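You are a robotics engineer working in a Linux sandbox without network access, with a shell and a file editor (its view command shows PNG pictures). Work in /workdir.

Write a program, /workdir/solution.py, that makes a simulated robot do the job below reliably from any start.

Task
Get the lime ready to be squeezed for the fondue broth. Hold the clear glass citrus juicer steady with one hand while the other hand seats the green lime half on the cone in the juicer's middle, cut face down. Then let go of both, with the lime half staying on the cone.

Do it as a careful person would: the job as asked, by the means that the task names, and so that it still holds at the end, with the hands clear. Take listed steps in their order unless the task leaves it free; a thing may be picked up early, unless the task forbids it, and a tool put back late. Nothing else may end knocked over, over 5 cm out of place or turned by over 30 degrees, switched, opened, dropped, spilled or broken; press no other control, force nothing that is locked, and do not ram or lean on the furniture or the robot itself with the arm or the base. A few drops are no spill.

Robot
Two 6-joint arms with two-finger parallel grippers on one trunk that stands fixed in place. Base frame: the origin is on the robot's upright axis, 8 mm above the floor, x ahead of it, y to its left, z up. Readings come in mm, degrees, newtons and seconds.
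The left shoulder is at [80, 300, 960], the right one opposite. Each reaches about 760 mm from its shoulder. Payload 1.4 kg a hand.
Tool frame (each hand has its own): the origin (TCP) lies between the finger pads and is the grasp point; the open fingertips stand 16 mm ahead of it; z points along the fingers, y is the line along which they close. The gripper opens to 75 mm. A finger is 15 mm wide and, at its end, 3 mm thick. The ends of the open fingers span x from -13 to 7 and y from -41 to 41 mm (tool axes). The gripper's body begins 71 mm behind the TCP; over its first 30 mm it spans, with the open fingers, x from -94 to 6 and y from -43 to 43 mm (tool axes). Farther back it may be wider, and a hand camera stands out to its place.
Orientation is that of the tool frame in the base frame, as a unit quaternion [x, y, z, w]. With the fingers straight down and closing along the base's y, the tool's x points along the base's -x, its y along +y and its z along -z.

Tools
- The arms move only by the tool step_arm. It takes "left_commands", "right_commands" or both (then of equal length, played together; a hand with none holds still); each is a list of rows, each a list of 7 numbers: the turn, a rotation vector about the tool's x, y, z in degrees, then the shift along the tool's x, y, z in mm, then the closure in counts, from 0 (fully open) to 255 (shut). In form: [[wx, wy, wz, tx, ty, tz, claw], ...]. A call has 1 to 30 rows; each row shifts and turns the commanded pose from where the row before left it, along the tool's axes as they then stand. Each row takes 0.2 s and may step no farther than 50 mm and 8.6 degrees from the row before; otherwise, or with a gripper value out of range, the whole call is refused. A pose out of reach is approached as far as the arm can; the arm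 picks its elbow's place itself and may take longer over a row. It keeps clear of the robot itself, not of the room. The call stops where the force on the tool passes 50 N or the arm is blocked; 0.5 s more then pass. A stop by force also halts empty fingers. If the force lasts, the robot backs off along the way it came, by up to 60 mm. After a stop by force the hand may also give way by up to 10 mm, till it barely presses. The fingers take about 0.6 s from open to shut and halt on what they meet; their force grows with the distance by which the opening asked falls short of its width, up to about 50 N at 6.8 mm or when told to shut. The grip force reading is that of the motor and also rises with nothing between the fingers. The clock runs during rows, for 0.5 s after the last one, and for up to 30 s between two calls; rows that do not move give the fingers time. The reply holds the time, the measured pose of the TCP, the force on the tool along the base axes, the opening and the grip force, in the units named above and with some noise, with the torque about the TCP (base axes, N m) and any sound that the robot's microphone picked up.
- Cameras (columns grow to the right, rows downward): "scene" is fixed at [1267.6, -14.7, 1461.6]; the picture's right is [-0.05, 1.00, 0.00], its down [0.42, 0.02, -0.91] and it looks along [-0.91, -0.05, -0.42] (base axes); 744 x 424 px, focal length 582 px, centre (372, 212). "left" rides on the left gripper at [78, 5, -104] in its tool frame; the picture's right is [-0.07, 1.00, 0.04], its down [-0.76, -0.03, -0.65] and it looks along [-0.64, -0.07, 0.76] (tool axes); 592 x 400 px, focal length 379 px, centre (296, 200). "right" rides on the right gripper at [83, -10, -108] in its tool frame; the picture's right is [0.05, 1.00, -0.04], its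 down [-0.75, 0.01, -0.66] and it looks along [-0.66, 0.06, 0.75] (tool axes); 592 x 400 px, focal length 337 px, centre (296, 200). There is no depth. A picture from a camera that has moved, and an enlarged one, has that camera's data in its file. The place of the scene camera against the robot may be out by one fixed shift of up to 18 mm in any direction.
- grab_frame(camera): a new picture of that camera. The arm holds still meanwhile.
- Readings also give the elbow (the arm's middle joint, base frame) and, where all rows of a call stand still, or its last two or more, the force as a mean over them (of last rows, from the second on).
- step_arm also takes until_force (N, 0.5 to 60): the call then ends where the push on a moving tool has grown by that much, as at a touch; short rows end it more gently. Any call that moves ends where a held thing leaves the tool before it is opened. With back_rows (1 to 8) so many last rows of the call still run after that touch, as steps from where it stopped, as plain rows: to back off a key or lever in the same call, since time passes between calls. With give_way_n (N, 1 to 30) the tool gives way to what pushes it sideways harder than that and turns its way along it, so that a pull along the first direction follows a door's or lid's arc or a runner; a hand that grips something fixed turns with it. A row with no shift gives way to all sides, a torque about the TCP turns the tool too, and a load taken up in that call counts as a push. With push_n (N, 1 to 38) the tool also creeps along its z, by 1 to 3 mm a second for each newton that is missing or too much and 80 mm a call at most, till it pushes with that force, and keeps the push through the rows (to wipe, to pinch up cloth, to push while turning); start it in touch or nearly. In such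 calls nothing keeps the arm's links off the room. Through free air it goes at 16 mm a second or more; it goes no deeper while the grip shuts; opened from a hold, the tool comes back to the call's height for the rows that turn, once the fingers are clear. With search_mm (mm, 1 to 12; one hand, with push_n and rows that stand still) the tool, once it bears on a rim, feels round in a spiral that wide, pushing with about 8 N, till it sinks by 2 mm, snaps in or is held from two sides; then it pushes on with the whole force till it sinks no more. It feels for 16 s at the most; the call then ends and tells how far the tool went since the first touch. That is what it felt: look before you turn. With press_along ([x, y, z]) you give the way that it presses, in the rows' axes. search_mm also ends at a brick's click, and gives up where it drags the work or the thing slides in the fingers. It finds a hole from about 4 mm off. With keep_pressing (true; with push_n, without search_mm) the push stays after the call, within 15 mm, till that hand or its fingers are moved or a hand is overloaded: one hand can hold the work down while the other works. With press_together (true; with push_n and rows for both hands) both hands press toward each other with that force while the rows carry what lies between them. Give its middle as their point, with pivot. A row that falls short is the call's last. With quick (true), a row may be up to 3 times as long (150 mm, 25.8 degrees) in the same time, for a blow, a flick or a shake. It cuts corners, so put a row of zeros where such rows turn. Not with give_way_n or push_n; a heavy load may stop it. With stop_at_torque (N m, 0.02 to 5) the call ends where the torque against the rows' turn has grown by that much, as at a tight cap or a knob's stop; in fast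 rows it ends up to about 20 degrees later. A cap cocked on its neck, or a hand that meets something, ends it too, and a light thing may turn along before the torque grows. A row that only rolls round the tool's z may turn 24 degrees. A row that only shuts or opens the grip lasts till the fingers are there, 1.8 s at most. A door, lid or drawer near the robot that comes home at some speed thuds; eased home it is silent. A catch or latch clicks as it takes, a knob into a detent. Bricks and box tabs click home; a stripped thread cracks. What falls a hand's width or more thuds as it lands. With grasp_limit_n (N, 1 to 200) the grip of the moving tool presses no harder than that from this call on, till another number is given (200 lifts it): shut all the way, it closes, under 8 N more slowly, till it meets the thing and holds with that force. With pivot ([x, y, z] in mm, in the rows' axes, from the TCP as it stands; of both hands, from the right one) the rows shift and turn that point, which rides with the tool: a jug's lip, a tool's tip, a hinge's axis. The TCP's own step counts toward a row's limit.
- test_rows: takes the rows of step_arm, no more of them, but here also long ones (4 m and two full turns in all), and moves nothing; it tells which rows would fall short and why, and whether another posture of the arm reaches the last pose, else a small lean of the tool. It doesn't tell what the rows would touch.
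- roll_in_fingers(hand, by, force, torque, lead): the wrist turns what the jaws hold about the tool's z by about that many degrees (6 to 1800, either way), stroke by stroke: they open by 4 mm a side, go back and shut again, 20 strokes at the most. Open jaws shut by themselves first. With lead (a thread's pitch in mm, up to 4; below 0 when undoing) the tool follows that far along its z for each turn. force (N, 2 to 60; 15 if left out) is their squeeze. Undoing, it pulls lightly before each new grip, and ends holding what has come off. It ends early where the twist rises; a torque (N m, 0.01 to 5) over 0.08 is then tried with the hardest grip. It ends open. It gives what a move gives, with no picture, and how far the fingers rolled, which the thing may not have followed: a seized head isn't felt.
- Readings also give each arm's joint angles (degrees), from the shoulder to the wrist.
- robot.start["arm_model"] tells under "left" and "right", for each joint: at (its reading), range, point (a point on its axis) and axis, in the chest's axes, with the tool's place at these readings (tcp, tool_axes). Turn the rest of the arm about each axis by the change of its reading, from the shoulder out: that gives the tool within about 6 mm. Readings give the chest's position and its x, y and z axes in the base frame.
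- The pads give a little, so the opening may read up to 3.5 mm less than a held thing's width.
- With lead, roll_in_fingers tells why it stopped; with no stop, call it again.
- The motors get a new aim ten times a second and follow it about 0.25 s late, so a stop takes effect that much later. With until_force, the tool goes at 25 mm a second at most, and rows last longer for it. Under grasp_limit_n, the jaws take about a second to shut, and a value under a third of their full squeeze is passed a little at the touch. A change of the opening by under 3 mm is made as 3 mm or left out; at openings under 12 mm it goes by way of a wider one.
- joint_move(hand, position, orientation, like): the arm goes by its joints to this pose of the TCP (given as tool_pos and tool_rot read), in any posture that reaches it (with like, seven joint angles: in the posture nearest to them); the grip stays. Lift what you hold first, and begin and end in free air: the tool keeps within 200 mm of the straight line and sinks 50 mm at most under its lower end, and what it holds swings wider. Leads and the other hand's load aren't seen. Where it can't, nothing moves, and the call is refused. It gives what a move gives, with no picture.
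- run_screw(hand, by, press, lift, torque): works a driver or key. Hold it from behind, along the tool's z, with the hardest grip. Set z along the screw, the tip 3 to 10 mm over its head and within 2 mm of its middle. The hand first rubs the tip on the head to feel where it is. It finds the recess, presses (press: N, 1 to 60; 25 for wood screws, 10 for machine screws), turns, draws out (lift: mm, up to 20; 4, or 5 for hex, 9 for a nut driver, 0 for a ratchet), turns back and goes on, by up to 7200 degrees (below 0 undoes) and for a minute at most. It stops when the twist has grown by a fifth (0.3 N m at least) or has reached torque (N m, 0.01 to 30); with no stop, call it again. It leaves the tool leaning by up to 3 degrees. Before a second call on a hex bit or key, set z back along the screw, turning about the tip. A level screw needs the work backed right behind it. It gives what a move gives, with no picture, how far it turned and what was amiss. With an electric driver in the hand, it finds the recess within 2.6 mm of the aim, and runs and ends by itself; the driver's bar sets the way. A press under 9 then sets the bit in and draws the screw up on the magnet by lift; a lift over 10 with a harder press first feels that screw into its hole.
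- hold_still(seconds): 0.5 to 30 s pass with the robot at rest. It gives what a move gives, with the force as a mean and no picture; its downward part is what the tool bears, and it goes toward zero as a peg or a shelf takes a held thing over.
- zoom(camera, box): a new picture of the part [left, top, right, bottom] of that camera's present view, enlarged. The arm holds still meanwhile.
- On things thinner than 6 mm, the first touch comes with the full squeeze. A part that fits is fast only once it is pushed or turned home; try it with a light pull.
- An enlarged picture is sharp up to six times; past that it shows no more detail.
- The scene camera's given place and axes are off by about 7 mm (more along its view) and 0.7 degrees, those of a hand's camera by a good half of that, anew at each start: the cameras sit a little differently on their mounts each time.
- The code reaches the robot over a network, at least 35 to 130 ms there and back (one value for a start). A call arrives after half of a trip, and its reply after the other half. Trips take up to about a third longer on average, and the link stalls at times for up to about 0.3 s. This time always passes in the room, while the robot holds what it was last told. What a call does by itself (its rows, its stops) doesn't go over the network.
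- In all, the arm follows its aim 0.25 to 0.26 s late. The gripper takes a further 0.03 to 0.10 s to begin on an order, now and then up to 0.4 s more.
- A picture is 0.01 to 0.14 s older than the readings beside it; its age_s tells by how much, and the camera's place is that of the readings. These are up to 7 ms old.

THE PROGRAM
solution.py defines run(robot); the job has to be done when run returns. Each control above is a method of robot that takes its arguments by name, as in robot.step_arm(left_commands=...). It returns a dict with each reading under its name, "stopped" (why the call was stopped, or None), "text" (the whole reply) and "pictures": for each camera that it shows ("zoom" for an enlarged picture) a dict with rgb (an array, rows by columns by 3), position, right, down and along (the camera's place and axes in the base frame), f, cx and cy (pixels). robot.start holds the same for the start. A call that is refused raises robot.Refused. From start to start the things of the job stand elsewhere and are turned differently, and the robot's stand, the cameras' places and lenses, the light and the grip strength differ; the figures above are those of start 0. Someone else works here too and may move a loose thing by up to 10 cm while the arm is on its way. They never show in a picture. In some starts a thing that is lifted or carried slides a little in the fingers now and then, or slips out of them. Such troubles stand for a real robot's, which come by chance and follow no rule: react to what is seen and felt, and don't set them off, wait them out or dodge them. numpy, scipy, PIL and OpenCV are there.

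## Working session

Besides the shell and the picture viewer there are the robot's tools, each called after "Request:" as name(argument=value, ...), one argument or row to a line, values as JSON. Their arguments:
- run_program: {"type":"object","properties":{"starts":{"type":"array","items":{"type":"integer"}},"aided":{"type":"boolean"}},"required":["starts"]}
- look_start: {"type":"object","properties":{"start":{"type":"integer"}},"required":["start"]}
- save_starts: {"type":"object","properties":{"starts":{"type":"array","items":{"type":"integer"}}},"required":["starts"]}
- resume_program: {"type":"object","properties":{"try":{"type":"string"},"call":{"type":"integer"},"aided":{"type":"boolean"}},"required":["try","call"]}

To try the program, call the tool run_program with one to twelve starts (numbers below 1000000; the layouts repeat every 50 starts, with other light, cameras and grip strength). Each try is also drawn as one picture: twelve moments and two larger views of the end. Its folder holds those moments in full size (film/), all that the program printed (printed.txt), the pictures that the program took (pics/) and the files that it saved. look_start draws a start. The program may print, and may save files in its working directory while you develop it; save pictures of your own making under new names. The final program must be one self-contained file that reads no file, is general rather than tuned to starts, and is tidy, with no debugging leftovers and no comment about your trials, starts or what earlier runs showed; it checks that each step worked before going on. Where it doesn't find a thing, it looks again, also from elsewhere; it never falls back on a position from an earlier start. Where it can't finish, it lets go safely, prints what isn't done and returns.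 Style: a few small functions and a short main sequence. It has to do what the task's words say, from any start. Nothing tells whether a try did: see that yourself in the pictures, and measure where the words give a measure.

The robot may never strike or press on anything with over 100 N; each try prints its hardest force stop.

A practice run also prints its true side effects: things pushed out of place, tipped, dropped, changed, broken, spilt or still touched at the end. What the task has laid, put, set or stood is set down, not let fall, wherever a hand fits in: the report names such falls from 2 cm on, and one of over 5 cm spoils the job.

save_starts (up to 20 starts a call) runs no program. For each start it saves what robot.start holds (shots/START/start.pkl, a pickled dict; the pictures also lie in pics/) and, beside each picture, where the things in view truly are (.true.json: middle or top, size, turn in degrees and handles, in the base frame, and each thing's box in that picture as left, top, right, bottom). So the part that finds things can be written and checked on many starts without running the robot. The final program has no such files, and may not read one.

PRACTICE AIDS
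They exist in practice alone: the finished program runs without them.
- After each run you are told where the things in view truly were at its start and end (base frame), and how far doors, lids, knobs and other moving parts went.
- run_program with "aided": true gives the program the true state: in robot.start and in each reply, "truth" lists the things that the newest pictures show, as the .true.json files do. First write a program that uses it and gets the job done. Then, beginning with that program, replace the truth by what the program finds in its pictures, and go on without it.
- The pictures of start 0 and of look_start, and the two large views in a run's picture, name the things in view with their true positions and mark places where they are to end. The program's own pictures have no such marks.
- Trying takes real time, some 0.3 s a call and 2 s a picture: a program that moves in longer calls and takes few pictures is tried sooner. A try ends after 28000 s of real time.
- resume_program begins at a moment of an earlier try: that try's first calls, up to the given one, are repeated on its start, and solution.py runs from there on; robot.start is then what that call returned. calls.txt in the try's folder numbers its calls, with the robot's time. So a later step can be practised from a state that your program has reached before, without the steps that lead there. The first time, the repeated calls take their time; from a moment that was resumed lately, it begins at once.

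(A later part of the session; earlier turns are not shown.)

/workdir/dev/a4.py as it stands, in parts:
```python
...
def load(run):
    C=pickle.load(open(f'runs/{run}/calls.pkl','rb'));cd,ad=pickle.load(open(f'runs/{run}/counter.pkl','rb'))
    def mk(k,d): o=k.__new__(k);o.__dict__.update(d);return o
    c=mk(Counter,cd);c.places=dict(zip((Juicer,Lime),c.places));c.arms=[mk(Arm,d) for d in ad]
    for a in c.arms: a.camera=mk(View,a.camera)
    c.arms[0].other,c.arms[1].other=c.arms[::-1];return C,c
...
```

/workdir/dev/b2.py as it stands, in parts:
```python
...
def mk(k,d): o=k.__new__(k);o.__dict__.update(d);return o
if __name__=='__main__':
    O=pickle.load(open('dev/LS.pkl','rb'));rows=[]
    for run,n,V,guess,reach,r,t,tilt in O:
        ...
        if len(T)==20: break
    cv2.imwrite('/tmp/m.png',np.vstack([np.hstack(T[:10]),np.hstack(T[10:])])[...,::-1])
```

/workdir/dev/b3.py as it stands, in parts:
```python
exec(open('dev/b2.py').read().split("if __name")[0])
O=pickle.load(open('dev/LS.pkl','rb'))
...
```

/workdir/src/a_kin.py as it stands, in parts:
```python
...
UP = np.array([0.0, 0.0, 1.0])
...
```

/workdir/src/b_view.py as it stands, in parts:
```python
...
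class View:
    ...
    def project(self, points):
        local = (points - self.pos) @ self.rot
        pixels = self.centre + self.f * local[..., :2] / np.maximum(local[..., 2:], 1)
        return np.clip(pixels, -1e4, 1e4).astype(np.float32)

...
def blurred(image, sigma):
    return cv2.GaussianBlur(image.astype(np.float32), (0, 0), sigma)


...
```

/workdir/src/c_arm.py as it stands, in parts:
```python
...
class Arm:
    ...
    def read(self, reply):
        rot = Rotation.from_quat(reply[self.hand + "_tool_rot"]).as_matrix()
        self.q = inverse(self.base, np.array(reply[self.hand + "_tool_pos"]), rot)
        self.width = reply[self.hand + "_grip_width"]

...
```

Request:
run_program(
  starts=[50,53,54,55,57,58,60,61,62,63,64,65],
  aided=true,
)

```text
start 50: the program ran to its end; ended at 319 s after 203 calls; force stops 0; side effects: none; picture: runs/037_start50/film.png
truly, at the start (base frame, mm): glass citrus juicer middle [596.0, 111.0, 986.0], turned -94.0 degrees; lime half middle [581.0, -107.0, 976.0], turned -112.0 degrees; juicer cone top [586.0, 112.0, 989.0], turned 45.0 degrees; four zone key middle [487.0, 439.0, 964.0], slid to -0.0 (shut 0.0, open 2.0); three zone key middle [492.0, 488.0, 964.0], slid to -0.0 (shut 0.0, open 2.0); wooden spoon middle [495.0, -445.0, 967.0], turned -11.0 degrees; fondue pot middle [493.0, -688.0, 1015.0], turned -75.0 degrees; lemongrass stalk middle [645.0, -311.0, 964.0], turned -24.0 degrees
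truly, at the end (base frame, mm): glass citrus juicer middle [601.0, 113.0, 986.0], turned -94.0 degrees; lime half middle [591.0, 114.0, 1006.0], turned -102.0 degrees; juicer cone top [590.0, 113.0, 989.0], turned 45.0 degrees; four zone key middle [487.0, 439.0, 964.0], slid to -0.0 (shut 0.0, open 2.0); three zone key middle [492.0, 488.0, 964.0], slid to -0.0 (shut 0.0, open 2.0); wooden spoon middle [495.0, -445.0, 967.0], turned -11.0 degrees; lemongrass stalk middle [645.0, -311.0, 964.0], turned -24.0 degrees
truly, parts that move: four zone key slides from 0 (shut) to 2 (open) mm: -0 at the start, -0 to -0 on the way, -0 at the end; three zone key slides from 0 (shut) to 2 (open) mm: -0 at the start, -0 to -0 on the way, -0 at the end; two zone key slides from 0 (shut) to 2 (open) mm: -0 at the start, -0 to -0 on the way, -0 at the end; top utensil unit drawer slides from 0 (shut) to 510 (open) mm: 0 at the start, 0 to 0 on the way, 0 at the end; spring onion leaf turns from -70 (shut) to 70 (open) degrees: 0 at the start, 0 to 0 on the way, 0 at the end; spring onion leaf turns from -70 (shut) to 70 (open) degrees: 0 at the start, 0 to 0 on the way, 0 at the end; spring onion leaf turns from -70 (shut) to 70 (open) degrees: -0.1 at the start, -0.1 to -0.1 on the way, -0.1 at the end; spring onion leaf turns from -70 (shut) to 70 (open) degrees: -0.1 at the start, -0.1 to -0.1 on the way, -0.1 at the end
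The lime half sits on the cone.

start 53: the program ran to its end; ended at 238 s after 156 calls; force stops 0; side effects: none; picture: runs/037_start53/film.png
truly, at the start (base frame, mm): glass citrus juicer middle [550.0, 104.0, 895.0], turned -23.0 degrees; lime half middle [529.0, -63.0, 886.0], turned 60.0 degrees; juicer cone top [546.0, 95.0, 898.0], turned 116.0 degrees; four zone key middle [475.0, 391.0, 875.0], slid to -0.0 (shut 0.0, open 1.0); three zone key middle [470.0, 434.0, 875.0], slid to -0.0 (shut 0.0, open 1.0); two zone key middle [466.0, 478.0, 875.0], slid to -0.0 (shut 0.0, open 1.0); one zone key middle [461.0, 521.0, 875.0], slid to -0.0 (shut 0.0, open 1.0); wooden spoon middle [642.0, -389.0, 878.0], turned 0.0 degrees; washing-up liquid bottle middle [699.0, -124.0, 978.0], turned -6.0 degrees; top utensil unit drawer middle [664.0, 64.0, 753.0], slid to 0.0 (shut 0.0, open 459.0); spring onion middle [759.0, 141.0, 900.0], turned -84.0 degrees; lid middle [699.0, -124.0, 1081.0], turned -6.0 degrees; store cupboard door middle [528.0, -475.0, 493.0], turned to 0.0 degrees (shut 0.0, open 108.0)
truly, at the end (base frame, mm): glass citrus juicer middle [549.0, 101.0, 895.0], turned -20.0 degrees; lime half middle [546.0, 92.0, 913.0], turned 42.0 degrees; juicer cone top [546.0, 92.0, 898.0], turned 119.0 degrees; lid middle [699.0, -124.0, 1081.0], turned -6.0 degrees; four zone key middle [475.0, 391.0, 875.0], slid to -0.0 (shut 0.0, open 1.0); three zone key middle [470.0, 434.0, 875.0], slid to -0.0 (shut 0.0, open 1.0); two zone key middle [466.0, 478.0, 875.0], slid to -0.0 (shut 0.0, open 1.0); one zone key middle [461.0, 521.0, 875.0], slid to -0.0 (shut 0.0, open 1.0)
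truly, parts that move: four zone key slides from 0 (shut) to 1 (open) mm: -0 at the start, -0 to -0 on the way, -0 at the end; three zone key slides from 0 (shut) to 1 (open) mm: -0 at the start, -0 to -0 on the way, -0 at the end; two zone key slides from 0 (shut) to 1 (open) mm: -0 at the start, -0 to -0 on the way, -0 at the end; one zone key slides from 0 (shut) to 1 (open) mm: -0 at the start, -0 to -0 on the way, -0 at the end; top utensil unit drawer slides from 0 (shut) to 459 (open) mm: 0 at the start, 0 to 0 on the way, 0 at the end; store cupboard door turns from 0 (shut) to 108 (open) degrees: 0 at the start, 0 to 0 on the way, 0 at the end; spring onion leaf turns from -70 (shut) to 70 (open) degrees: 0 at the start, 0 to 0 on the way, 0 at the end; second utensil unit drawer slides from 0 (shut) to 459 (open) mm: 0 at the start, 0 to 0 on the way, 0 at the end
The lime half sits on the cone.

start 54: the program ran to its end; ended at 334 s after 194 calls; force stops 0; side effects: none; picture: runs/037_start54/film.png
truly, at the start (base frame, mm): glass citrus juicer middle [545.0, -59.0, 967.0], turned 131.0 degrees; lime half middle [391.0, -85.0, 957.0], turned 17.0 degrees; juicer cone top [553.0, -52.0, 970.0], turned -90.0 degrees; four zone key middle [423.0, 430.0, 946.0], slid to -0.0 (shut 0.0, open 2.0); three zone key middle [424.0, 477.0, 946.0], slid to -0.0 (shut 0.0, open 2.0); two zone key middle [425.0, 523.0, 946.0], slid to -0.0 (shut 0.0, open 2.0); fragrant rice box middle [559.0, 205.0, 1029.0], turned -100.0 degrees; wooden spoon middle [498.0, -426.0, 949.0], turned -7.0 degrees; lid middle [486.0, -252.0, 1039.0], turned 116.0 degrees; cumin jar middle [486.0, -252.0, 993.0], turned 116.0 degrees; fondue pot middle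 [514.0, -660.0, 995.0], turned -71.0 degrees; top utensil unit drawer middle [581.0, 55.0, 815.0], slid to 0.0 (shut 0.0, open 494.0); spring onion middle [693.0, 105.0, 972.0], turned -87.0 degrees
truly, at the end (base frame, mm): glass citrus juicer middle [551.0, -64.0, 967.0], turned 128.0 degrees; lime half middle [559.0, -57.0, 986.0], turned 13.0 degrees; juicer cone top [559.0, -58.0, 970.0], turned -93.0 degrees; lid middle [486.0, -252.0, 1039.0], turned 116.0 degrees; cumin jar middle [486.0, -252.0, 993.0], turned 116.0 degrees; fragrant rice box middle [559.0, 205.0, 1029.0], turned -100.0 degrees; four zone key middle [423.0, 430.0, 946.0], slid to -0.0 (shut 0.0, open 2.0); wooden spoon middle [498.0, -426.0, 949.0], turned -7.0 degrees; three zone key middle [424.0, 477.0, 946.0], slid to -0.0 (shut 0.0, open 2.0); lemongrass stalk middle [661.0, -280.0, 946.0], turned 8.0 degrees; lemongrass stalk middle [664.0, -229.0, 946.0], turned -3.0 degrees; small garnish bowl middle [696.0, -366.0, 960.0], turned -91.0 degrees; fondue pot middle [514.0, -660.0, 995.0], turned -71.0 degrees
truly, parts that move: four zone key slides from 0 (shut) to 2 (open) mm: -0 at the start, -0 to -0 on the way, -0 at the end; three zone key slides from 0 (shut) to 2 (open) mm: -0 at the start, -0 to -0 on the way, -0 at the end; two zone key slides from 0 (shut) to 2 (open) mm: -0 at the start, -0 to -0 on the way, -0 at the end; top utensil unit drawer slides from 0 (shut) to 494 (open) mm: 0 at the start, 0 to 0 on the way, 0 at the end; spring onion leaf turns from -70 (shut) to 70 (open) degrees: 0 at the start, 0 to 0 on the way, 0 at the end; spring onion leaf turns from -70 (shut) to 70 (open) degrees: 0 at the start, 0 to 0 on the way, 0 at the end; spring onion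 leaf turns from -70 (shut) to 70 (open) degrees: 0 at the start, 0 to 0 on the way, 0 at the end; spring onion leaf turns from -70 (shut) to 70 (open) degrees: -0 at the start, -0 to -0 on the way, -0 at the end
The lime half sits on the cone.

start 55: the program ran to its end; ended at 323 s after 198 calls; force stops 0; side effects: none; picture: runs/037_start55/film.png
truly, at the start (base frame, mm): glass citrus juicer middle [396.0, 138.0, 855.0], turned -82.0 degrees; lime half middle [426.0, -58.0, 846.0], turned 31.0 degrees; juicer cone top [387.0, 137.0, 857.0], turned 57.0 degrees; wooden spoon middle [452.0, -367.0, 839.0], turned -5.0 degrees; lemongrass stalk middle [563.0, -180.0, 836.0], turned 6.0 degrees; lemongrass stalk middle [611.0, -248.0, 836.0], turned 8.0 degrees; small garnish bowl middle [627.0, -310.0, 849.0], turned -89.0 degrees; four zone key middle [364.0, 389.0, 836.0], slid to -0.0 (shut 0.0, open 1.0); turmeric jar middle [562.0, -46.0, 878.0], turned 123.0 degrees; lid middle [562.0, -46.0, 919.0], turned 123.0 degrees; three zone key middle [363.0, 430.0, 836.0], slid to -0.0 (shut 0.0, open 1.0); kitchen scale middle [685.0, -481.0, 840.0], turned -89.0 degrees; side plate middle [788.0, -262.0, 840.0], turned -89.0 degrees; top utensil unit drawer middle [514.0, 61.0, 720.0], slid to 0.0 (shut 0.0, open 439.0); spring onion middle [666.0, 125.0, 860.0], turned -89.0 degrees; store cupboard door middle [337.0, -440.0, 471.0], turned to 0.0 degrees (shut 0.0, open 108.0)
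truly, at the end (base frame, mm): glass citrus juicer middle [394.0, 140.0, 855.0], turned -85.0 degrees; lime half middle [386.0, 139.0, 872.0], turned 68.0 degrees; juicer cone top [386.0, 139.0, 857.0], turned 54.0 degrees; four zone key middle [364.0, 389.0, 836.0], slid to -0.0 (shut 0.0, open 1.0); three zone key middle [363.0, 430.0, 836.0], slid to -0.0 (shut 0.0, open 1.0); wooden spoon middle [452.0, -367.0, 839.0], turned -5.0 degrees; two zone key middle [363.0, 472.0, 836.0], slid to -0.0 (shut 0.0, open 1.0); one zone key middle [362.0, 513.0, 836.0], slid to -0.0 (shut 0.0, open 1.0)
truly, parts that move: four zone key slides from 0 (shut) to 1 (open) mm: -0 at the start, -0 to -0 on the way, -0 at the end; three zone key slides from 0 (shut) to 1 (open) mm: -0 at the start, -0 to -0 on the way, -0 at the end; top utensil unit drawer slides from 0 (shut) to 439 (open) mm: 0 at the start, 0 to 0 on the way, 0 at the end; store cupboard door turns from 0 (shut) to 108 (open) degrees: 0 at the start, 0 to 0 on the way, 0 at the end; spring onion leaf turns from -70 (shut) to 70 (open) degrees: 0 at the start, 0 to 0 on the way, 0 at the end; spring onion leaf turns from -70 (shut) to 70 (open) degrees: -0 at the start, -0 to -0 on the way, -0 at the end; spring onion leaf turns from -70 (shut) to 70 (open) degrees: -0 at the start, -0 to -0 on the way, -0 at the end; spring onion leaf turns from -70 (shut) to 70 (open) degrees: -0 at the start, -0 to -0 on the way, -0 at the end
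The lime half sits on the cone.

start 57: the program ran to its end; ended at 230 s after 149 calls; force stops 0; side effects: none; picture: runs/037_start57/film.png
truly, at the start (base frame, mm): glass citrus juicer middle [488.0, 123.0, 873.0], turned 119.0 degrees; lime half middle [601.0, -134.0, 864.0], turned 87.0 degrees; juicer cone top [496.0, 128.0, 876.0], turned -102.0 degrees; four zone key middle [389.0, 387.0, 854.0], slid to -0.0 (shut 0.0, open 1.0); three zone key middle [386.0, 429.0, 854.0], slid to -0.0 (shut 0.0, open 1.0); washing-up liquid bottle middle [543.0, -272.0, 955.0], turned -78.0 degrees; lid middle [543.0, -272.0, 1056.0], turned -78.0 degrees; spring onion middle [655.0, 129.0, 878.0], turned -87.0 degrees; top utensil unit drawer middle [558.0, 57.0, 734.0], slid to 0.0 (shut 0.0, open 450.0); teaspoon middle [712.0, 219.0, 877.0], turned -6.0 degrees; saucepan middle [653.0, 446.0, 904.0], turned 155.0 degrees; spring onion middle [694.0, 113.0, 878.0], turned -87.0 degrees; fondue pot middle [546.0, -597.0, 899.0], turned -67.0 degrees; lemongrass stalk middle [677.0, -185.0, 854.0], turned 11.0 degrees; ginger piece middle [760.0, 149.0, 882.0], turned -87.0 degrees; second utensil unit drawer middle [558.0, 57.0, 598.0], slid to 0.0 (shut 0.0, open 450.0)
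truly, at the end (base frame, mm): glass citrus juicer middle [486.0, 126.0, 873.0], turned 116.0 degrees; lime half middle [494.0, 129.0, 891.0], turned 140.0 degrees; juicer cone top [494.0, 130.0, 876.0], turned -105.0 degrees; lid middle [543.0, -272.0, 1056.0], turned -78.0 degrees; washing-up liquid bottle middle [543.0, -272.0, 955.0], turned -78.0 degrees; wooden spoon middle [515.0, -385.0, 857.0], turned -3.0 degrees
truly, parts that move: four zone key slides from 0 (shut) to 1 (open) mm: -0 at the start, -0 to -0 on the way, -0 at the end; three zone key slides from 0 (shut) to 1 (open) mm: -0 at the start, -0 to -0 on the way, -0 at the end; top utensil unit drawer slides from 0 (shut) to 450 (open) mm: 0 at the start, 0 to 0 on the way, 0 at the end; second utensil unit drawer slides from 0 (shut) to 450 (open) mm: 0 at the start, 0 to 0 on the way, 0 at the end; store cupboard door turns from 0 (shut) to 108 (open) degrees: 0 at the start, 0 to 0 on the way, 0 at the end; spring onion leaf turns from -70 (shut) to 70 (open) degrees: 0 at the start, 0 to 0 on the way, 0 at the end; spring onion leaf turns from -70 (shut) to 70 (open) degrees: 0 at the start, 0 to 0 on the way, 0 at the end; spring onion leaf turns from -70 (shut) to 70 (open) degrees: -0 at the start, -0 to -0 on the way, -0 at the end
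The lime half sits on the cone.

start 58: the program ran to its end; ended at 378 s after 210 calls; force stops 0; side effects: none; picture: runs/037_start58/film.png
truly, at the start (base frame, mm): glass citrus juicer middle [611.0, 163.0, 989.0], turned -19.0 degrees; lime half middle [646.0, -183.0, 979.0], turned 70.0 degrees; juicer cone top [607.0, 153.0, 992.0], turned 120.0 degrees; four zone key middle [534.0, 415.0, 967.0], slid to -0.0 (shut 0.0, open 2.0); paprika jar middle [591.0, -333.0, 1015.0], turned -40.0 degrees; two zone key middle [530.0, 511.0, 967.0], slid to -0.0 (shut 0.0, open 2.0); lid middle [591.0, -333.0, 1063.0], turned -40.0 degrees; one zone key middle [527.0, 559.0, 967.0], slid to -0.0 (shut 0.0, open 2.0); soy sauce bottle middle [604.0, 421.0, 1061.0], turned -87.0 degrees; lid middle [604.0, 421.0, 1150.0], turned -87.0 degrees; wooden spoon middle [667.0, -453.0, 970.0], turned -3.0 degrees
truly, at the end (base frame, mm): glass citrus juicer middle [611.0, 161.0, 989.0], turned -20.0 degrees; lime half middle [607.0, 152.0, 1009.0], turned 43.0 degrees; juicer cone top [608.0, 152.0, 992.0], turned 119.0 degrees; lid middle [604.0, 421.0, 1150.0], turned -87.0 degrees; lid middle [591.0, -333.0, 1063.0], turned -40.0 degrees; soy sauce bottle middle [604.0, 421.0, 1061.0], turned -87.0 degrees; four zone key middle [534.0, 415.0, 967.0], slid to -0.0 (shut 0.0, open 2.0); paprika jar middle [591.0, -333.0, 1015.0], turned -40.0 degrees; two zone key middle [530.0, 511.0, 967.0], slid to -0.0 (shut 0.0, open 2.0); one zone key middle [527.0, 559.0, 967.0], slid to -0.0 (shut 0.0, open 2.0); lid middle [727.0, -90.0, 1147.0], turned -136.0 degrees; wooden spoon middle [667.0, -453.0, 970.0], turned -3.0 degrees
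truly, parts that move: four zone key slides from 0 (shut) to 2 (open) mm: -0 at the start, -0 to -0 on the way, -0 at the end; two zone key slides from 0 (shut) to 2 (open) mm: -0 at the start, -0 to -0 on the way, -0 at the end; one zone key slides from 0 (shut) to 2 (open) mm: -0 at the start, -0 to -0 on the way, -0 at the end; three zone key slides from 0 (shut) to 2 (open) mm: -0 at the start, -0 to -0 on the way, -0 at the end; top utensil unit drawer slides from 0 (shut) to 506 (open) mm: 0 at the start, 0 to 0 on the way, 0 at the end; spring onion leaf turns from -70 (shut) to 70 (open) degrees: 0 at the start, 0 to 0 on the way, 0 at the end; spring onion leaf turns from -70 (shut) to 70 (open) degrees: 0 at the start, 0 to 0 on the way, 0 at the end; spring onion leaf turns from -70 (shut) to 70 (open) degrees: -0 at the start, -0 to -0 on the way, -0 at the end
The lime half sits on the cone.

start 60: the program ran to its end; ended at 239 s after 152 calls; force stops 0; side effects: none; picture: runs/037_start60/film.png
truly, at the start (base frame, mm): glass citrus juicer middle [493.0, 110.0, 988.0], turned 96.0 degrees; lime half middle [661.0, -176.0, 978.0], turned 167.0 degrees; juicer cone top [503.0, 111.0, 991.0], turned -125.0 degrees; two zone key middle [442.0, 497.0, 966.0], slid to -0.0 (shut 0.0, open 2.0); three zone key middle [447.0, 449.0, 966.0], slid to -0.0 (shut 0.0, open 2.0); one zone key middle [438.0, 544.0, 966.0], slid to -0.0 (shut 0.0, open 2.0); four zone key middle [451.0, 401.0, 966.0], slid to -0.0 (shut 0.0, open 2.0); plus key middle [431.0, 617.0, 966.0], slid to -0.0 (shut 0.0, open 2.0); minus key middle [427.0, 665.0, 966.0], slid to -0.0 (shut 0.0, open 2.0); chilli sauce bottle middle [542.0, -84.0, 1065.0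], turned 57.0 degrees; wooden spoon middle [624.0, -458.0, 969.0], turned -1.0 degrees; lid middle [542.0, -84.0, 1163.0], turned 57.0 degrees
truly, at the end (base frame, mm): glass citrus juicer middle [494.0, 112.0, 988.0], turned 95.0 degrees; lime half middle [503.0, 113.0, 1007.0], turned -166.0 degrees; juicer cone top [504.0, 113.0, 991.0], turned -126.0 degrees; four zone key middle [451.0, 401.0, 966.0], slid to -0.0 (shut 0.0, open 2.0); lid middle [542.0, -84.0, 1163.0], turned 57.0 degrees; three zone key middle [447.0, 449.0, 966.0], slid to -0.0 (shut 0.0, open 2.0); two zone key middle [442.0, 497.0, 966.0], slid to -0.0 (shut 0.0, open 2.0); one zone key middle [438.0, 544.0, 966.0], slid to -0.0 (shut 0.0, open 2.0); chilli sauce bottle middle [542.0, -84.0, 1065.0], turned 57.0 degrees; plus key middle [431.0, 617.0, 966.0], slid to -0.0 (shut 0.0, open 2.0); wooden spoon middle [624.0, -458.0, 969.0], turned -1.0 degrees; minus key middle [427.0, 665.0, 966.0], slid to -0.0 (shut 0.0, open 2.0)
truly, parts that move: two zone key slides from 0 (shut) to 2 (open) mm: -0 at the start, -0 to -0 on the way, -0 at the end; three zone key slides from 0 (shut) to 2 (open) mm: -0 at the start, -0 to -0 on the way, -0 at the end; one zone key slides from 0 (shut) to 2 (open) mm: -0 at the start, -0 to -0 on the way, -0 at the end; four zone key slides from 0 (shut) to 2 (open) mm: -0 at the start, -0 to -0 on the way, -0 at the end; plus key slides from 0 (shut) to 2 (open) mm: -0 at the start, -0 to -0 on the way, -0 at the end; minus key slides from 0 (shut) to 2 (open) mm: -0 at the start, -0 to -0 on the way, -0 at the end; top utensil unit drawer slides from 0 (shut) to 505 (open) mm: 0 at the start, 0 to 0 on the way, 0 at the end; spring onion leaf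 turns from -70 (shut) to 70 (open) degrees: 0 at the start, 0 to 0 on the way, 0 at the end
The lime half sits on the cone.

start 61: the program ran to its end; ended at 230 s after 148 calls; force stops 0; side effects: none; picture: runs/037_start61/film.png
truly, at the start (base frame, mm): glass citrus juicer middle [481.0, 152.0, 858.0], turned -85.0 degrees; lime half middle [516.0, -56.0, 849.0], turned -72.0 degrees; juicer cone top [472.0, 151.0, 861.0], turned 54.0 degrees; four zone key middle [377.0, 377.0, 839.0], slid to -0.0 (shut 0.0, open 1.0); three zone key middle [377.0, 419.0, 839.0], slid to -0.0 (shut 0.0, open 1.0); wooden spoon middle [471.0, -390.0, 841.0], turned -5.0 degrees; two zone key middle [376.0, 461.0, 839.0], slid to -0.0 (shut 0.0, open 1.0); one zone key middle [375.0, 504.0, 839.0], slid to -0.0 (shut 0.0, open 1.0); lemongrass stalk middle [632.0, -238.0, 839.0], turned -1.0 degrees; lemongrass stalk middle [637.0, -196.0, 839.0], turned -4.0 degrees; plus key middle [374.0, 568.0, 839.0], slid to -0.0 (shut 0.0, open 1.0); spring onion middle [647.0, 112.0, 863.0], turned -89.0 degrees; teaspoon middle [707.0, 199.0, 862.0], turned -8.0 degrees; spring onion middle [685.0, 94.0, 863.0], turned -89.0 degrees; oak chopping board middle [762.0, 43.0, 845.0], turned -89.0 degrees
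truly, at the end (base frame, mm): glass citrus juicer middle [479.0, 152.0, 858.0], turned -86.0 degrees; lime half middle [469.0, 151.0, 875.0], turned -29.0 degrees; juicer cone top [470.0, 151.0, 861.0], turned 53.0 degrees; four zone key middle [377.0, 377.0, 839.0], slid to -0.0 (shut 0.0, open 1.0); three zone key middle [377.0, 419.0, 839.0], slid to -0.0 (shut 0.0, open 1.0); wooden spoon middle [471.0, -390.0, 841.0], turned -5.0 degrees; two zone key middle [376.0, 461.0, 839.0], slid to -0.0 (shut 0.0, open 1.0); one zone key middle [375.0, 504.0, 839.0], slid to -0.0 (shut 0.0, open 1.0)
truly, parts that move: four zone key slides from 0 (shut) to 1 (open) mm: -0 at the start, -0 to -0 on the way, -0 at the end; three zone key slides from 0 (shut) to 1 (open) mm: -0 at the start, -0 to -0 on the way, -0 at the end; two zone key slides from 0 (shut) to 1 (open) mm: -0 at the start, -0 to -0 on the way, -0 at the end; one zone key slides from 0 (shut) to 1 (open) mm: -0 at the start, -0 to -0 on the way, -0 at the end; plus key slides from 0 (shut) to 1 (open) mm: -0 at the start, -0 to -0 on the way, -0 at the end; top utensil unit drawer slides from 0 (shut) to 445 (open) mm: 0 at the start, 0 to 0 on the way, 0 at the end; spring onion leaf turns from -70 (shut) to 70 (open) degrees: 0 at the start, 0 to 0 on the way, 0 at the end; spring onion leaf turns from -70 (shut) to 70 (open) degrees: 0 at the start, 0 to 0 on the way, 0 at the end
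The lime half sits on the cone.

start 62: the program ran to its end; ended at 241 s after 152 calls; force stops 0; side effects: none; picture: runs/037_start62/film.png
truly, at the start (base frame, mm): glass citrus juicer middle [483.0, 48.0, 888.0], turned 60.0 degrees; lime half middle [462.0, -195.0, 879.0], turned -173.0 degrees; juicer cone top [491.0, 43.0, 891.0], turned -161.0 degrees; wooden spoon middle [483.0, -356.0, 871.0], turned -16.0 degrees; soy sauce bottle middle [576.0, 219.0, 953.0], turned 103.0 degrees; lemongrass stalk middle [612.0, -190.0, 869.0], turned 6.0 degrees; lid middle [576.0, 219.0, 1037.0], turned 103.0 degrees; lemongrass stalk middle [629.0, -253.0, 869.0], turned 23.0 degrees; fondue pot middle [495.0, -590.0, 914.0], turned -71.0 degrees; small garnish bowl middle [660.0, -320.0, 882.0], turned -91.0 degrees; top utensil unit drawer middle [552.0, 65.0, 749.0], slid to 0.0 (shut 0.0, open 452.0); spring onion middle [668.0, 125.0, 893.0], turned -91.0 degrees; store cupboard door middle [357.0, -447.0, 492.0], turned to 0.0 degrees (shut 0.0, open 108.0); second utensil unit drawer middle [552.0, 65.0, 612.0], slid to 0.0 (shut 0.0, open 452.0); spring onion middle [706.0, 106.0, 893.0], turned -91.0 degrees
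truly, at the end (base frame, mm): glass citrus juicer middle [483.0, 51.0, 888.0], turned 57.0 degrees; lime half middle [490.0, 46.0, 906.0], turned -158.0 degrees; juicer cone top [491.0, 46.0, 891.0], turned -164.0 degrees; lid middle [576.0, 219.0, 1037.0], turned 103.0 degrees; soy sauce bottle middle [576.0, 219.0, 953.0], turned 103.0 degrees; wooden spoon middle [483.0, -356.0, 871.0], turned -16.0 degrees; fondue pot middle [495.0, -590.0, 914.0], turned -71.0 degrees
truly, parts that move: top utensil unit drawer slides from 0 (shut) to 452 (open) mm: 0 at the start, 0 to 0 on the way, 0 at the end; store cupboard door turns from 0 (shut) to 108 (open) degrees: 0 at the start, 0 to 0 on the way, 0 at the end; second utensil unit drawer slides from 0 (shut) to 452 (open) mm: 0 at the start, 0 to 0 on the way, 0 at the end; spring onion leaf turns from -70 (shut) to 70 (open) degrees: 0 at the start, 0 to 0 on the way, 0 at the end; spring onion leaf turns from -70 (shut) to 70 (open) degrees: 0 at the start, 0 to 0 on the way, 0 at the end; spring onion leaf turns from -70 (shut) to 70 (open) degrees: -0 at the start, -0 to -0 on the way, -0 at the end; spring onion leaf turns from -70 (shut) to 70 (open) degrees: 0 at the start, 0 to 0 on the way, 0 at the end; spring onion leaf turns from -70 (shut) to 70 (open) degrees: 0 at the start, 0 to 0 on the way, 0 at the end
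The lime half sits on the cone.

start 63: the program ran to its end; ended at 325 s after 199 calls; force stops 0; side effects: none; picture: runs/037_start63/film.png
truly, at the start (base frame, mm): glass citrus juicer middle [415.0, 96.0, 847.0], turned -140.0 degrees; lime half middle [361.0, -37.0, 839.0], turned -74.0 degrees; juicer cone top [409.0, 103.0, 850.0], turned -1.0 degrees; wooden spoon middle [485.0, -350.0, 831.0], turned -2.0 degrees; small garnish bowl middle [656.0, -283.0, 841.0], turned -86.0 degrees; lemongrass stalk middle [646.0, -205.0, 828.0], turned 18.0 degrees; fondue pot middle [517.0, -555.0, 872.0], turned -66.0 degrees; lemongrass stalk middle [644.0, -157.0, 828.0], turned 15.0 degrees; funnel middle [441.0, 364.0, 884.0], turned 108.0 degrees; lid middle [557.0, 239.0, 911.0], turned 101.0 degrees; pepper mill middle [565.0, -40.0, 905.0], turned 38.0 degrees; four zone key middle [356.0, 400.0, 829.0], slid to -0.0 (shut 0.0, open 1.0); paprika jar middle [557.0, 239.0, 870.0], turned 101.0 degrees; kitchen scale tare button middle [646.0, -505.0, 842.0], slid to -0.0 (shut 0.0, open 2.0); three zone key middle [354.0, 441.0, 829.0], slid to -0.0 (shut 0.0, open 1.0); kitchen scale middle [722.0, -449.0, 832.0], turned -86.0 degrees
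truly, at the end (base frame, mm): glass citrus juicer middle [413.0, 94.0, 847.0], turned -140.0 degrees; lime half middle [407.0, 102.0, 864.0], turned -52.0 degrees; juicer cone top [407.0, 101.0, 850.0], turned -1.0 degrees; lid middle [557.0, 239.0, 911.0], turned 101.0 degrees; funnel middle [441.0, 364.0, 884.0], turned 108.0 degrees; four zone key middle [356.0, 400.0, 829.0], slid to -0.0 (shut 0.0, open 1.0); paprika jar middle [557.0, 239.0, 870.0], turned 101.0 degrees; wooden spoon middle [485.0, -350.0, 831.0], turned -2.0 degrees
truly, parts that move: four zone key slides from 0 (shut) to 1 (open) mm: -0 at the start, -0 to -0 on the way, -0 at the end; kitchen scale tare button slides from 0 (shut) to 2 (open) mm: -0 at the start, -0 to -0 on the way, -0 at the end; three zone key slides from 0 (shut) to 1 (open) mm: -0 at the start, -0 to -0 on the way, -0 at the end; top utensil unit drawer slides from 0 (shut) to 438 (open) mm: 0 at the start, 0 to 0 on the way, 0 at the end; spring onion leaf turns from -70 (shut) to 70 (open) degrees: 0 at the start, 0 to 0 on the way, 0 at the end; spring onion leaf turns from -70 (shut) to 70 (open) degrees: 0 at the start, 0 to 0 on the way, 0 at the end; spring onion leaf turns from -70 (shut) to 70 (open) degrees: -0.1 at the start, -0.1 to -0.1 on the way, -0.1 at the end; two zone key slides from 0 (shut) to 1 (open) mm: -0 at the start, -0 to -0 on the way, -0 at the end
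The lime half sits on the cone.

start 64: the program ran to its end; ended at 305 s after 181 calls; force stops 0; side effects: none; picture: runs/037_start64/film.png
truly, at the start (base frame, mm): glass citrus juicer middle [631.0, 110.0, 962.0], turned -153.0 degrees; lime half middle [789.0, -48.0, 952.0], turned 117.0 degrees; juicer cone top [627.0, 119.0, 965.0], turned -14.0 degrees; four zone key middle [552.0, 394.0, 941.0], slid to -0.0 (shut 0.0, open 2.0); fragrant rice box middle [627.0, -242.0, 1031.0], turned -24.0 degrees; paprika jar middle [565.0, 351.0, 993.0], turned -48.0 degrees; three zone key middle [548.0, 440.0, 941.0], slid to -0.0 (shut 0.0, open 2.0); lid middle [565.0, 351.0, 1039.0], turned -48.0 degrees; two zone key middle [544.0, 487.0, 941.0], slid to -0.0 (shut 0.0, open 2.0); wooden spoon middle [714.0, -453.0, 944.0], turned -1.0 degrees; coriander jar middle [670.0, 319.0, 993.0], turned -103.0 degrees; lid middle [670.0, 319.0, 1039.0], turned -103.0 degrees; lemongrass stalk middle [822.0, -236.0, 940.0], turned 14.0 degrees
truly, at the end (base frame, mm): glass citrus juicer middle [624.0, 110.0, 962.0], turned -149.0 degrees; lime half middle [619.0, 118.0, 981.0], turned 64.0 degrees; juicer cone top [619.0, 119.0, 965.0], turned -10.0 degrees; lid middle [565.0, 351.0, 1039.0], turned -48.0 degrees; paprika jar middle [565.0, 351.0, 993.0], turned -48.0 degrees; fragrant rice box middle [627.0, -242.0, 1031.0], turned -24.0 degrees; lid middle [670.0, 319.0, 1039.0], turned -103.0 degrees; four zone key middle [552.0, 394.0, 941.0], slid to -0.0 (shut 0.0, open 2.0); three zone key middle [548.0, 440.0, 941.0], slid to -0.0 (shut 0.0, open 2.0); two zone key middle [544.0, 487.0, 941.0], slid to -0.0 (shut 0.0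, open 2.0); coriander jar middle [670.0, 319.0, 993.0], turned -103.0 degrees
truly, parts that move: four zone key slides from 0 (shut) to 2 (open) mm: -0 at the start, -0 to -0 on the way, -0 at the end; three zone key slides from 0 (shut) to 2 (open) mm: -0 at the start, -0 to -0 on the way, -0 at the end; two zone key slides from 0 (shut) to 2 (open) mm: -0 at the start, -0 to -0 on the way, -0 at the end; spring onion leaf turns from -70 (shut) to 70 (open) degrees: 0 at the start, 0 to 0 on the way, 0 at the end; spring onion leaf turns from -70 (shut) to 70 (open) degrees: 0 at the start, 0 to 0 on the way, 0 at the end; spring onion leaf turns from -70 (shut) to 70 (open) degrees: -0.1 at the start, -0.1 to -0.1 on the way, -0.1 at the end; top utensil unit drawer slides from 0 (shut) to 497 (open) mm: 0 at the start, 0 to 0 on the way, 0 at the end; spring onion leaf turns from -70 (shut) to 70 (open) degrees: -0.1 at the start, -0.1 to -0.1 on the way, -0.1 at the end
The lime half sits on the cone.

start 65: the program ran to its end; ended at 238 s after 154 calls; force stops 0; side effects: none; picture: runs/037_start65/film.png
truly, at the start (base frame, mm): glass citrus juicer middle [495.0, 120.0, 899.0], turned 139.0 degrees; lime half middle [483.0, -265.0, 890.0], turned 80.0 degrees; juicer cone top [501.0, 127.0, 901.0], turned -82.0 degrees; lid middle [525.0, 367.0, 1042.0], turned -23.0 degrees; four zone key middle [460.0, 373.0, 879.0], slid to -0.0 (shut 0.0, open 1.0); chilli sauce bottle middle [525.0, 367.0, 963.0], turned -23.0 degrees; three zone key middle [465.0, 416.0, 879.0], slid to -0.0 (shut 0.0, open 1.0); two zone key middle [470.0, 460.0, 879.0], slid to -0.0 (shut 0.0, open 1.0); wooden spoon middle [451.0, -430.0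, 882.0], turned -13.0 degrees; one zone key middle [475.0, 503.0, 879.0], slid to -0.0 (shut 0.0, open 1.0); fondue pot middle [445.0, -651.0, 925.0], turned -77.0 degrees; small garnish bowl middle [641.0, -394.0, 892.0], turned -97.0 degrees; lemongrass stalk middle [625.0, -318.0, 879.0], turned 23.0 degrees
truly, at the end (base frame, mm): glass citrus juicer middle [498.0, 115.0, 899.0], turned 144.0 degrees; lime half middle [503.0, 123.0, 917.0], turned 160.0 degrees; juicer cone top [504.0, 123.0, 901.0], turned -77.0 degrees; lid middle [525.0, 367.0, 1042.0], turned -23.0 degrees; chilli sauce bottle middle [525.0, 367.0, 963.0], turned -23.0 degrees; three zone key middle [465.0, 416.0, 879.0], slid to -0.0 (shut 0.0, open 1.0); wooden spoon middle [451.0, -430.0, 882.0], turned -13.0 degrees; lemongrass stalk middle [605.0, -241.0, 879.0], turned -30.0 degrees; lemongrass stalk middle [625.0, -318.0, 879.0], turned 23.0 degrees; small garnish bowl middle [641.0, -394.0, 892.0], turned -97.0 degrees
truly, parts that move: four zone key slides from 0 (shut) to 1 (open) mm: -0 at the start, -0 to -0 on the way, -0 at the end; three zone key slides from 0 (shut) to 1 (open) mm: -0 at the start, -0 to -0 on the way, -0 at the end; two zone key slides from 0 (shut) to 1 (open) mm: -0 at the start, -0 to -0 on the way, -0 at the end; one zone key slides from 0 (shut) to 1 (open) mm: -0 at the start, -0 to -0 on the way, -0 at the end; top utensil unit drawer slides from 0 (shut) to 463 (open) mm: 0 at the start, 0 to 0 on the way, 0 at the end; spring onion leaf turns from -70 (shut) to 70 (open) degrees: 0 at the start, 0 to 0 on the way, 0 at the end; spring onion leaf turns from -70 (shut) to 70 (open) degrees: 0 at the start, 0 to 0 on the way, 0 at the end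; spring onion leaf turns from -70 (shut) to 70 (open) degrees: -0 at the start, -0 to -0 on the way, -0 at the end
The lime half sits on the cone.
```

```bash
cd /workdir; python3 dev/sum.py 037
```

```text
== 037_start50 L1@98 None; L2@104 None; 
  SHUT@149 r c0.12 t46 s0 w50.5 tcp-L 0,-2,12 at -71,-267,0; H1(.33) 3,3,-1; H1(.38) -1,-3,-3; 
  HOLD@166 l True o70 t42 s-20 up3 w4.6 wait -5,-47,77 Jt0; H2(.32) 3,1,-3; settle@176 0,0,-9; over 1,0,47 t15; over -1,-1,43 t14; OPEN@181 r c0.86 t58 s8 5,-1,33 Jt0; OPEN@184 w4.3 F16.1 Jt0
== 037_start53 J12(.64) -13,-6,2; handle 131; 
  SHUT@103 l c0.01 t42 s0 w44.4 tcp-L 2,0,16 at -17,-159,0; H1(.33) 2,2,1; H1(.41) 25,7,0; 
  HOLD@124 r True o70 t54 s20 up1 w5.4 wait -27,46,72 Jt0; H2(.29) 0,0,0; over 0,-2,58 t1; over -1,-3,42 t1; OPEN@135 l c0.15 t44 s0 1,-1,28 Jt0; OPEN@138 w5.3 F5.2 Jt0
== 037_start54 handle 121; L1@98 None; L2@104 None; 
  SHUT@149 l c0.01 t42 s0 w47.2 tcp-L -1,4,17 at -175,41,0; H1(.42) 1,1,1; H1(.42) 32,-2,0; over -23,38,74 t1; over -23,38,74 t1; 
  HOLD@164 r True o70 t40 s22 up-1 w5.2 wait -26,40,74 Jt0; H2(.41) 1,2,0; over -2,-9,50 t6; over -2,-4,38 t4; OPEN@173 l c0.26 t48 s0 0,0,30 Jt0; OPEN@176 w5.2 F7.2 Jt0
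== 037_start55 
  SHUT@104 r c0.00 t42 s0 w42.6 tcp-L -3,-1,15 at 38,-194,0; !! 107 step_arm {'stopped': 'stopped in row 1 (right hand): the held t; OPEN@109 w0.3 F0.1 Jt0; 
  SHUT@149 r c0.00 t42 s0 w41.6 tcp-L 2,1,15 at 37,-195,0; H1(.29) -1,3,1; H1(.31) 8,-17,0; 
  HOLD@165 l True o70 t44 s-20 up-3 w5.1 wait -22,-51,72 Jt0; H2(.27) -1,3,1; over -1,0,52 t5; over -2,-1,38 t5; OPEN@176 r c0.21 t48 s0 0,1,26 Jt0; OPEN@179 w5.1 F6.7 Jt0
== 037_start57 
  SHUT@103 r c0.02 t42 s0 w43.2 tcp-L 1,-1,15 at 105,-262,1; H1(.36) -5,-4,6; H1(.34) 5,-31,3; 
  HOLD@117 l True o70 t52 s-19 up-1 w5.4 wait -22,-47,56 Jt0; H2(.32) -1,-3,3; over -3,-4,50 t1; over -4,-5,37 t2; OPEN@128 r c0.09 t44 s0 -1,-1,27 Jt0; OPEN@131 w5.4 F6.6 Jt0
== 037_start58 plan right cost 0.80 [ 645.9 -183.5] by [-90 130]; 
  SLIDE@92 right tilt 62 slope -62 q4 -27 q5 -72 by [-90 130] err [ 30.8 -59.3 1.6]; L2@98 None; plan left cost 0.45 [ 590.7 -113.9] by [-30 70]; 
  SLIDE@130 left tilt 62 slope 62 q4 5 q5 89 by [-30 70] err [ 8.9 -16.2 -3.4]; 
  SHUT@163 l c0.02 t46 s0 w47.7 tcp-L 3,-3,15 at -44,-215,0; H1(.29) 5,-1,1; H1(.42) 25,-17,0; 
  HOLD@179 r True o70 t60 s30 up-4 w6.2 wait -7,65,68 Jt4; H2(.23) 0,-2,3; over -4,6,60 t2; over -5,6,44 t1; OPEN@189 l c0.23 t48 s0 -1,0,30 Jt0; OPEN@192 w7.4 F6.2 Jt0
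== 037_start60 
  SHUT@105 r c0.02 t44 s0 w49.0 tcp-L -1,3,16 at 158,-286,0; H1(.35) -6,0,3; H1(.39) -2,-16,-2; 
  HOLD@118 l True o70 t52 s-19 up1 w5.6 wait -22,-42,71 Jt0; H2(.38) -3,1,-2; over -1,-3,56 t3; over -1,-2,39 t2; OPEN@131 r c0.05 t46 s0 -1,-1,30 Jt0; OPEN@134 w5.6 F7.7 Jt0
== 037_start61 handle 110; handle 112; 
  SHUT@104 r c0.02 t42 s0 w42.2 tcp-L 3,2,14 at 44,-208,-1; H1(.40) -1,-3,3; H1(.42) 24,-14,2; 
  HOLD@117 l True o70 t54 s-20 up-1 w5.3 wait -26,-46,70 Jt0; H2(.38) 0,-1,2; over -6,-3,52 t3; over -5,-3,39 t3; OPEN@127 r c0.09 t44 s0 -2,-1,26 Jt0; OPEN@130 w5.3 F5.6 Jt0
== 037_start62 J2(.48) -8,3,3; 
  SHUT@105 l c0.00 t42 s0 w44.4 tcp-L 1,2,18 at -32,-242,0; H1(.36) -1,3,1; H1(.38) -22,-8,0; 
  HOLD@118 r True o70 t56 s21 up-2 w5.1 wait -44,20,63 Jt0; H2(.36) 0,2,0; over 1,2,56 t2; over 0,3,43 t2; OPEN@131 l c0.07 t44 s0 0,0,27 Jt0; OPEN@134 w5.4 F5.9 Jt0
== 037_start63 L1@100 None; L2@106 None; 
  SHUT@151 r c0.00 t42 s0 w41.4 tcp-L -2,-3,13 at 15,-206,0; H1(.37) 3,0,0; H1(.41) -3,3,2; 
  HOLD@164 l True o70 t56 s-21 up-1 w4.8 wait -39,-44,70 Jt0; H2(.36) 2,-1,2; over -2,2,52 t1; over -1,1,40 t1; OPEN@178 r c0.06 t44 s0 2,3,30 Jt0; OPEN@181 w4.8 F7.1 Jt0
== 037_start64 plan right cost 1.69 [781.1 -48. ] by [-210 50]; 
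  SLIDE@96 right tilt 78 slope -74 q4 7 q5 -78 by [-210 50] err [ 13.4 -13.9 4.3]; 
  SHUT@129 l c0.15 t46 s0 w48.6 tcp-L 2,4,15 at -36,-133,0; H1(.36) 6,2,2; H1(.40) -7,2,2; over -23,39,62 t5; over -23,39,62 t5; 
  HOLD@144 r True o70 t58 s21 up-8 w26.2 wait -14,38,62 Jt1; H2(.32) 5,1,2; settle@154 0,-1,4; over 4,-5,60 t1; over 5,-1,42 t1; OPEN@160 l c0.14 t48 s0 0,-1,32 Jt1; OPEN@163 w26.2 F5.1 Jt1
== 037_start65 handle -127; 
  SHUT@103 r c0.09 t40 s0 w45.4 tcp-L -3,-1,13 at -16,-386,0; H1(.37) -2,1,1; H1(.39) 17,5,2; over -39,-25,64 t5; over -39,-25,64 t5; 
  HOLD@118 l True o70 t36 s-20 up0 w4.2 wait -41,-20,64 Jt0; H2(.33) -1,-3,2; over -3,1,54 t2; over -1,2,42 t3; OPEN@133 r c0.14 t44 s0 -1,0,28 Jt0; OPEN@136 w4.2 F7.2 Jt0
```

```bash
cd /workdir && cp -r src old/src_037 && cat > dev/b4.py <<'E'
exec(open('dev/b2.py').read().split("if __name")[0])
O=pickle.load(open('dev/LS.pkl','rb'));T=[];seen=set()
for run,n,V,guess,reach,r,t,tilt in O:
    if tilt>25 and len(V)==2 and (run,tilt//10) not in seen and abs(guess-t).max()<50:
        seen.add((run,tilt//10));col=[]
        for v in V:
            v=mk(View,v);red, green, blue = cv2.split(blurred(v.rgb, 0.7) + 2)
            colour = np.clip((1 - blue / green) / 0.38, 0, 1) * np.clip((1.4 - red / green) / 0.25, 0, 1)
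            c=v.project(t[:3]+20*UP);h=60*v.f/np.linalg.norm(t[:3]-v.pos);im=np.dstack([colour*255]*3).astype(np.uint8)
            col+=[cv2.resize(cv2.getRectSubPix(i,(int(2*h),)*2,c.tolist()),(200,200)) for i in(v.rgb,im)]
        col=np.vstack(col);cv2.putText(col,f'{run[:4]}{run[9:]} {n} t{tilt}',(2,12),0,.45,(255,255,0));T.append(col)
cv2.imwrite('/tmp/m.png',np.hstack(T[:9])[...,::-1]);print(len(T))
E
OMP_NUM_THREADS=1 python3 dev/b4.py; python3 - <<'E'
import pickle
C=pickle.load(open('/workdir/runs/030_start9/loc.pkl','rb'));print(C[-1][-1]['lime half'])
E
```

```text
11
{'name': 'lime half', 'centre': [658.0, -36.0, 990.0], 'size': [54.0, 51.0, 34.0], 'yaw': -147.0, 'tilt': 157, 'foot_top_z': [961.0, 1019.0]}
```

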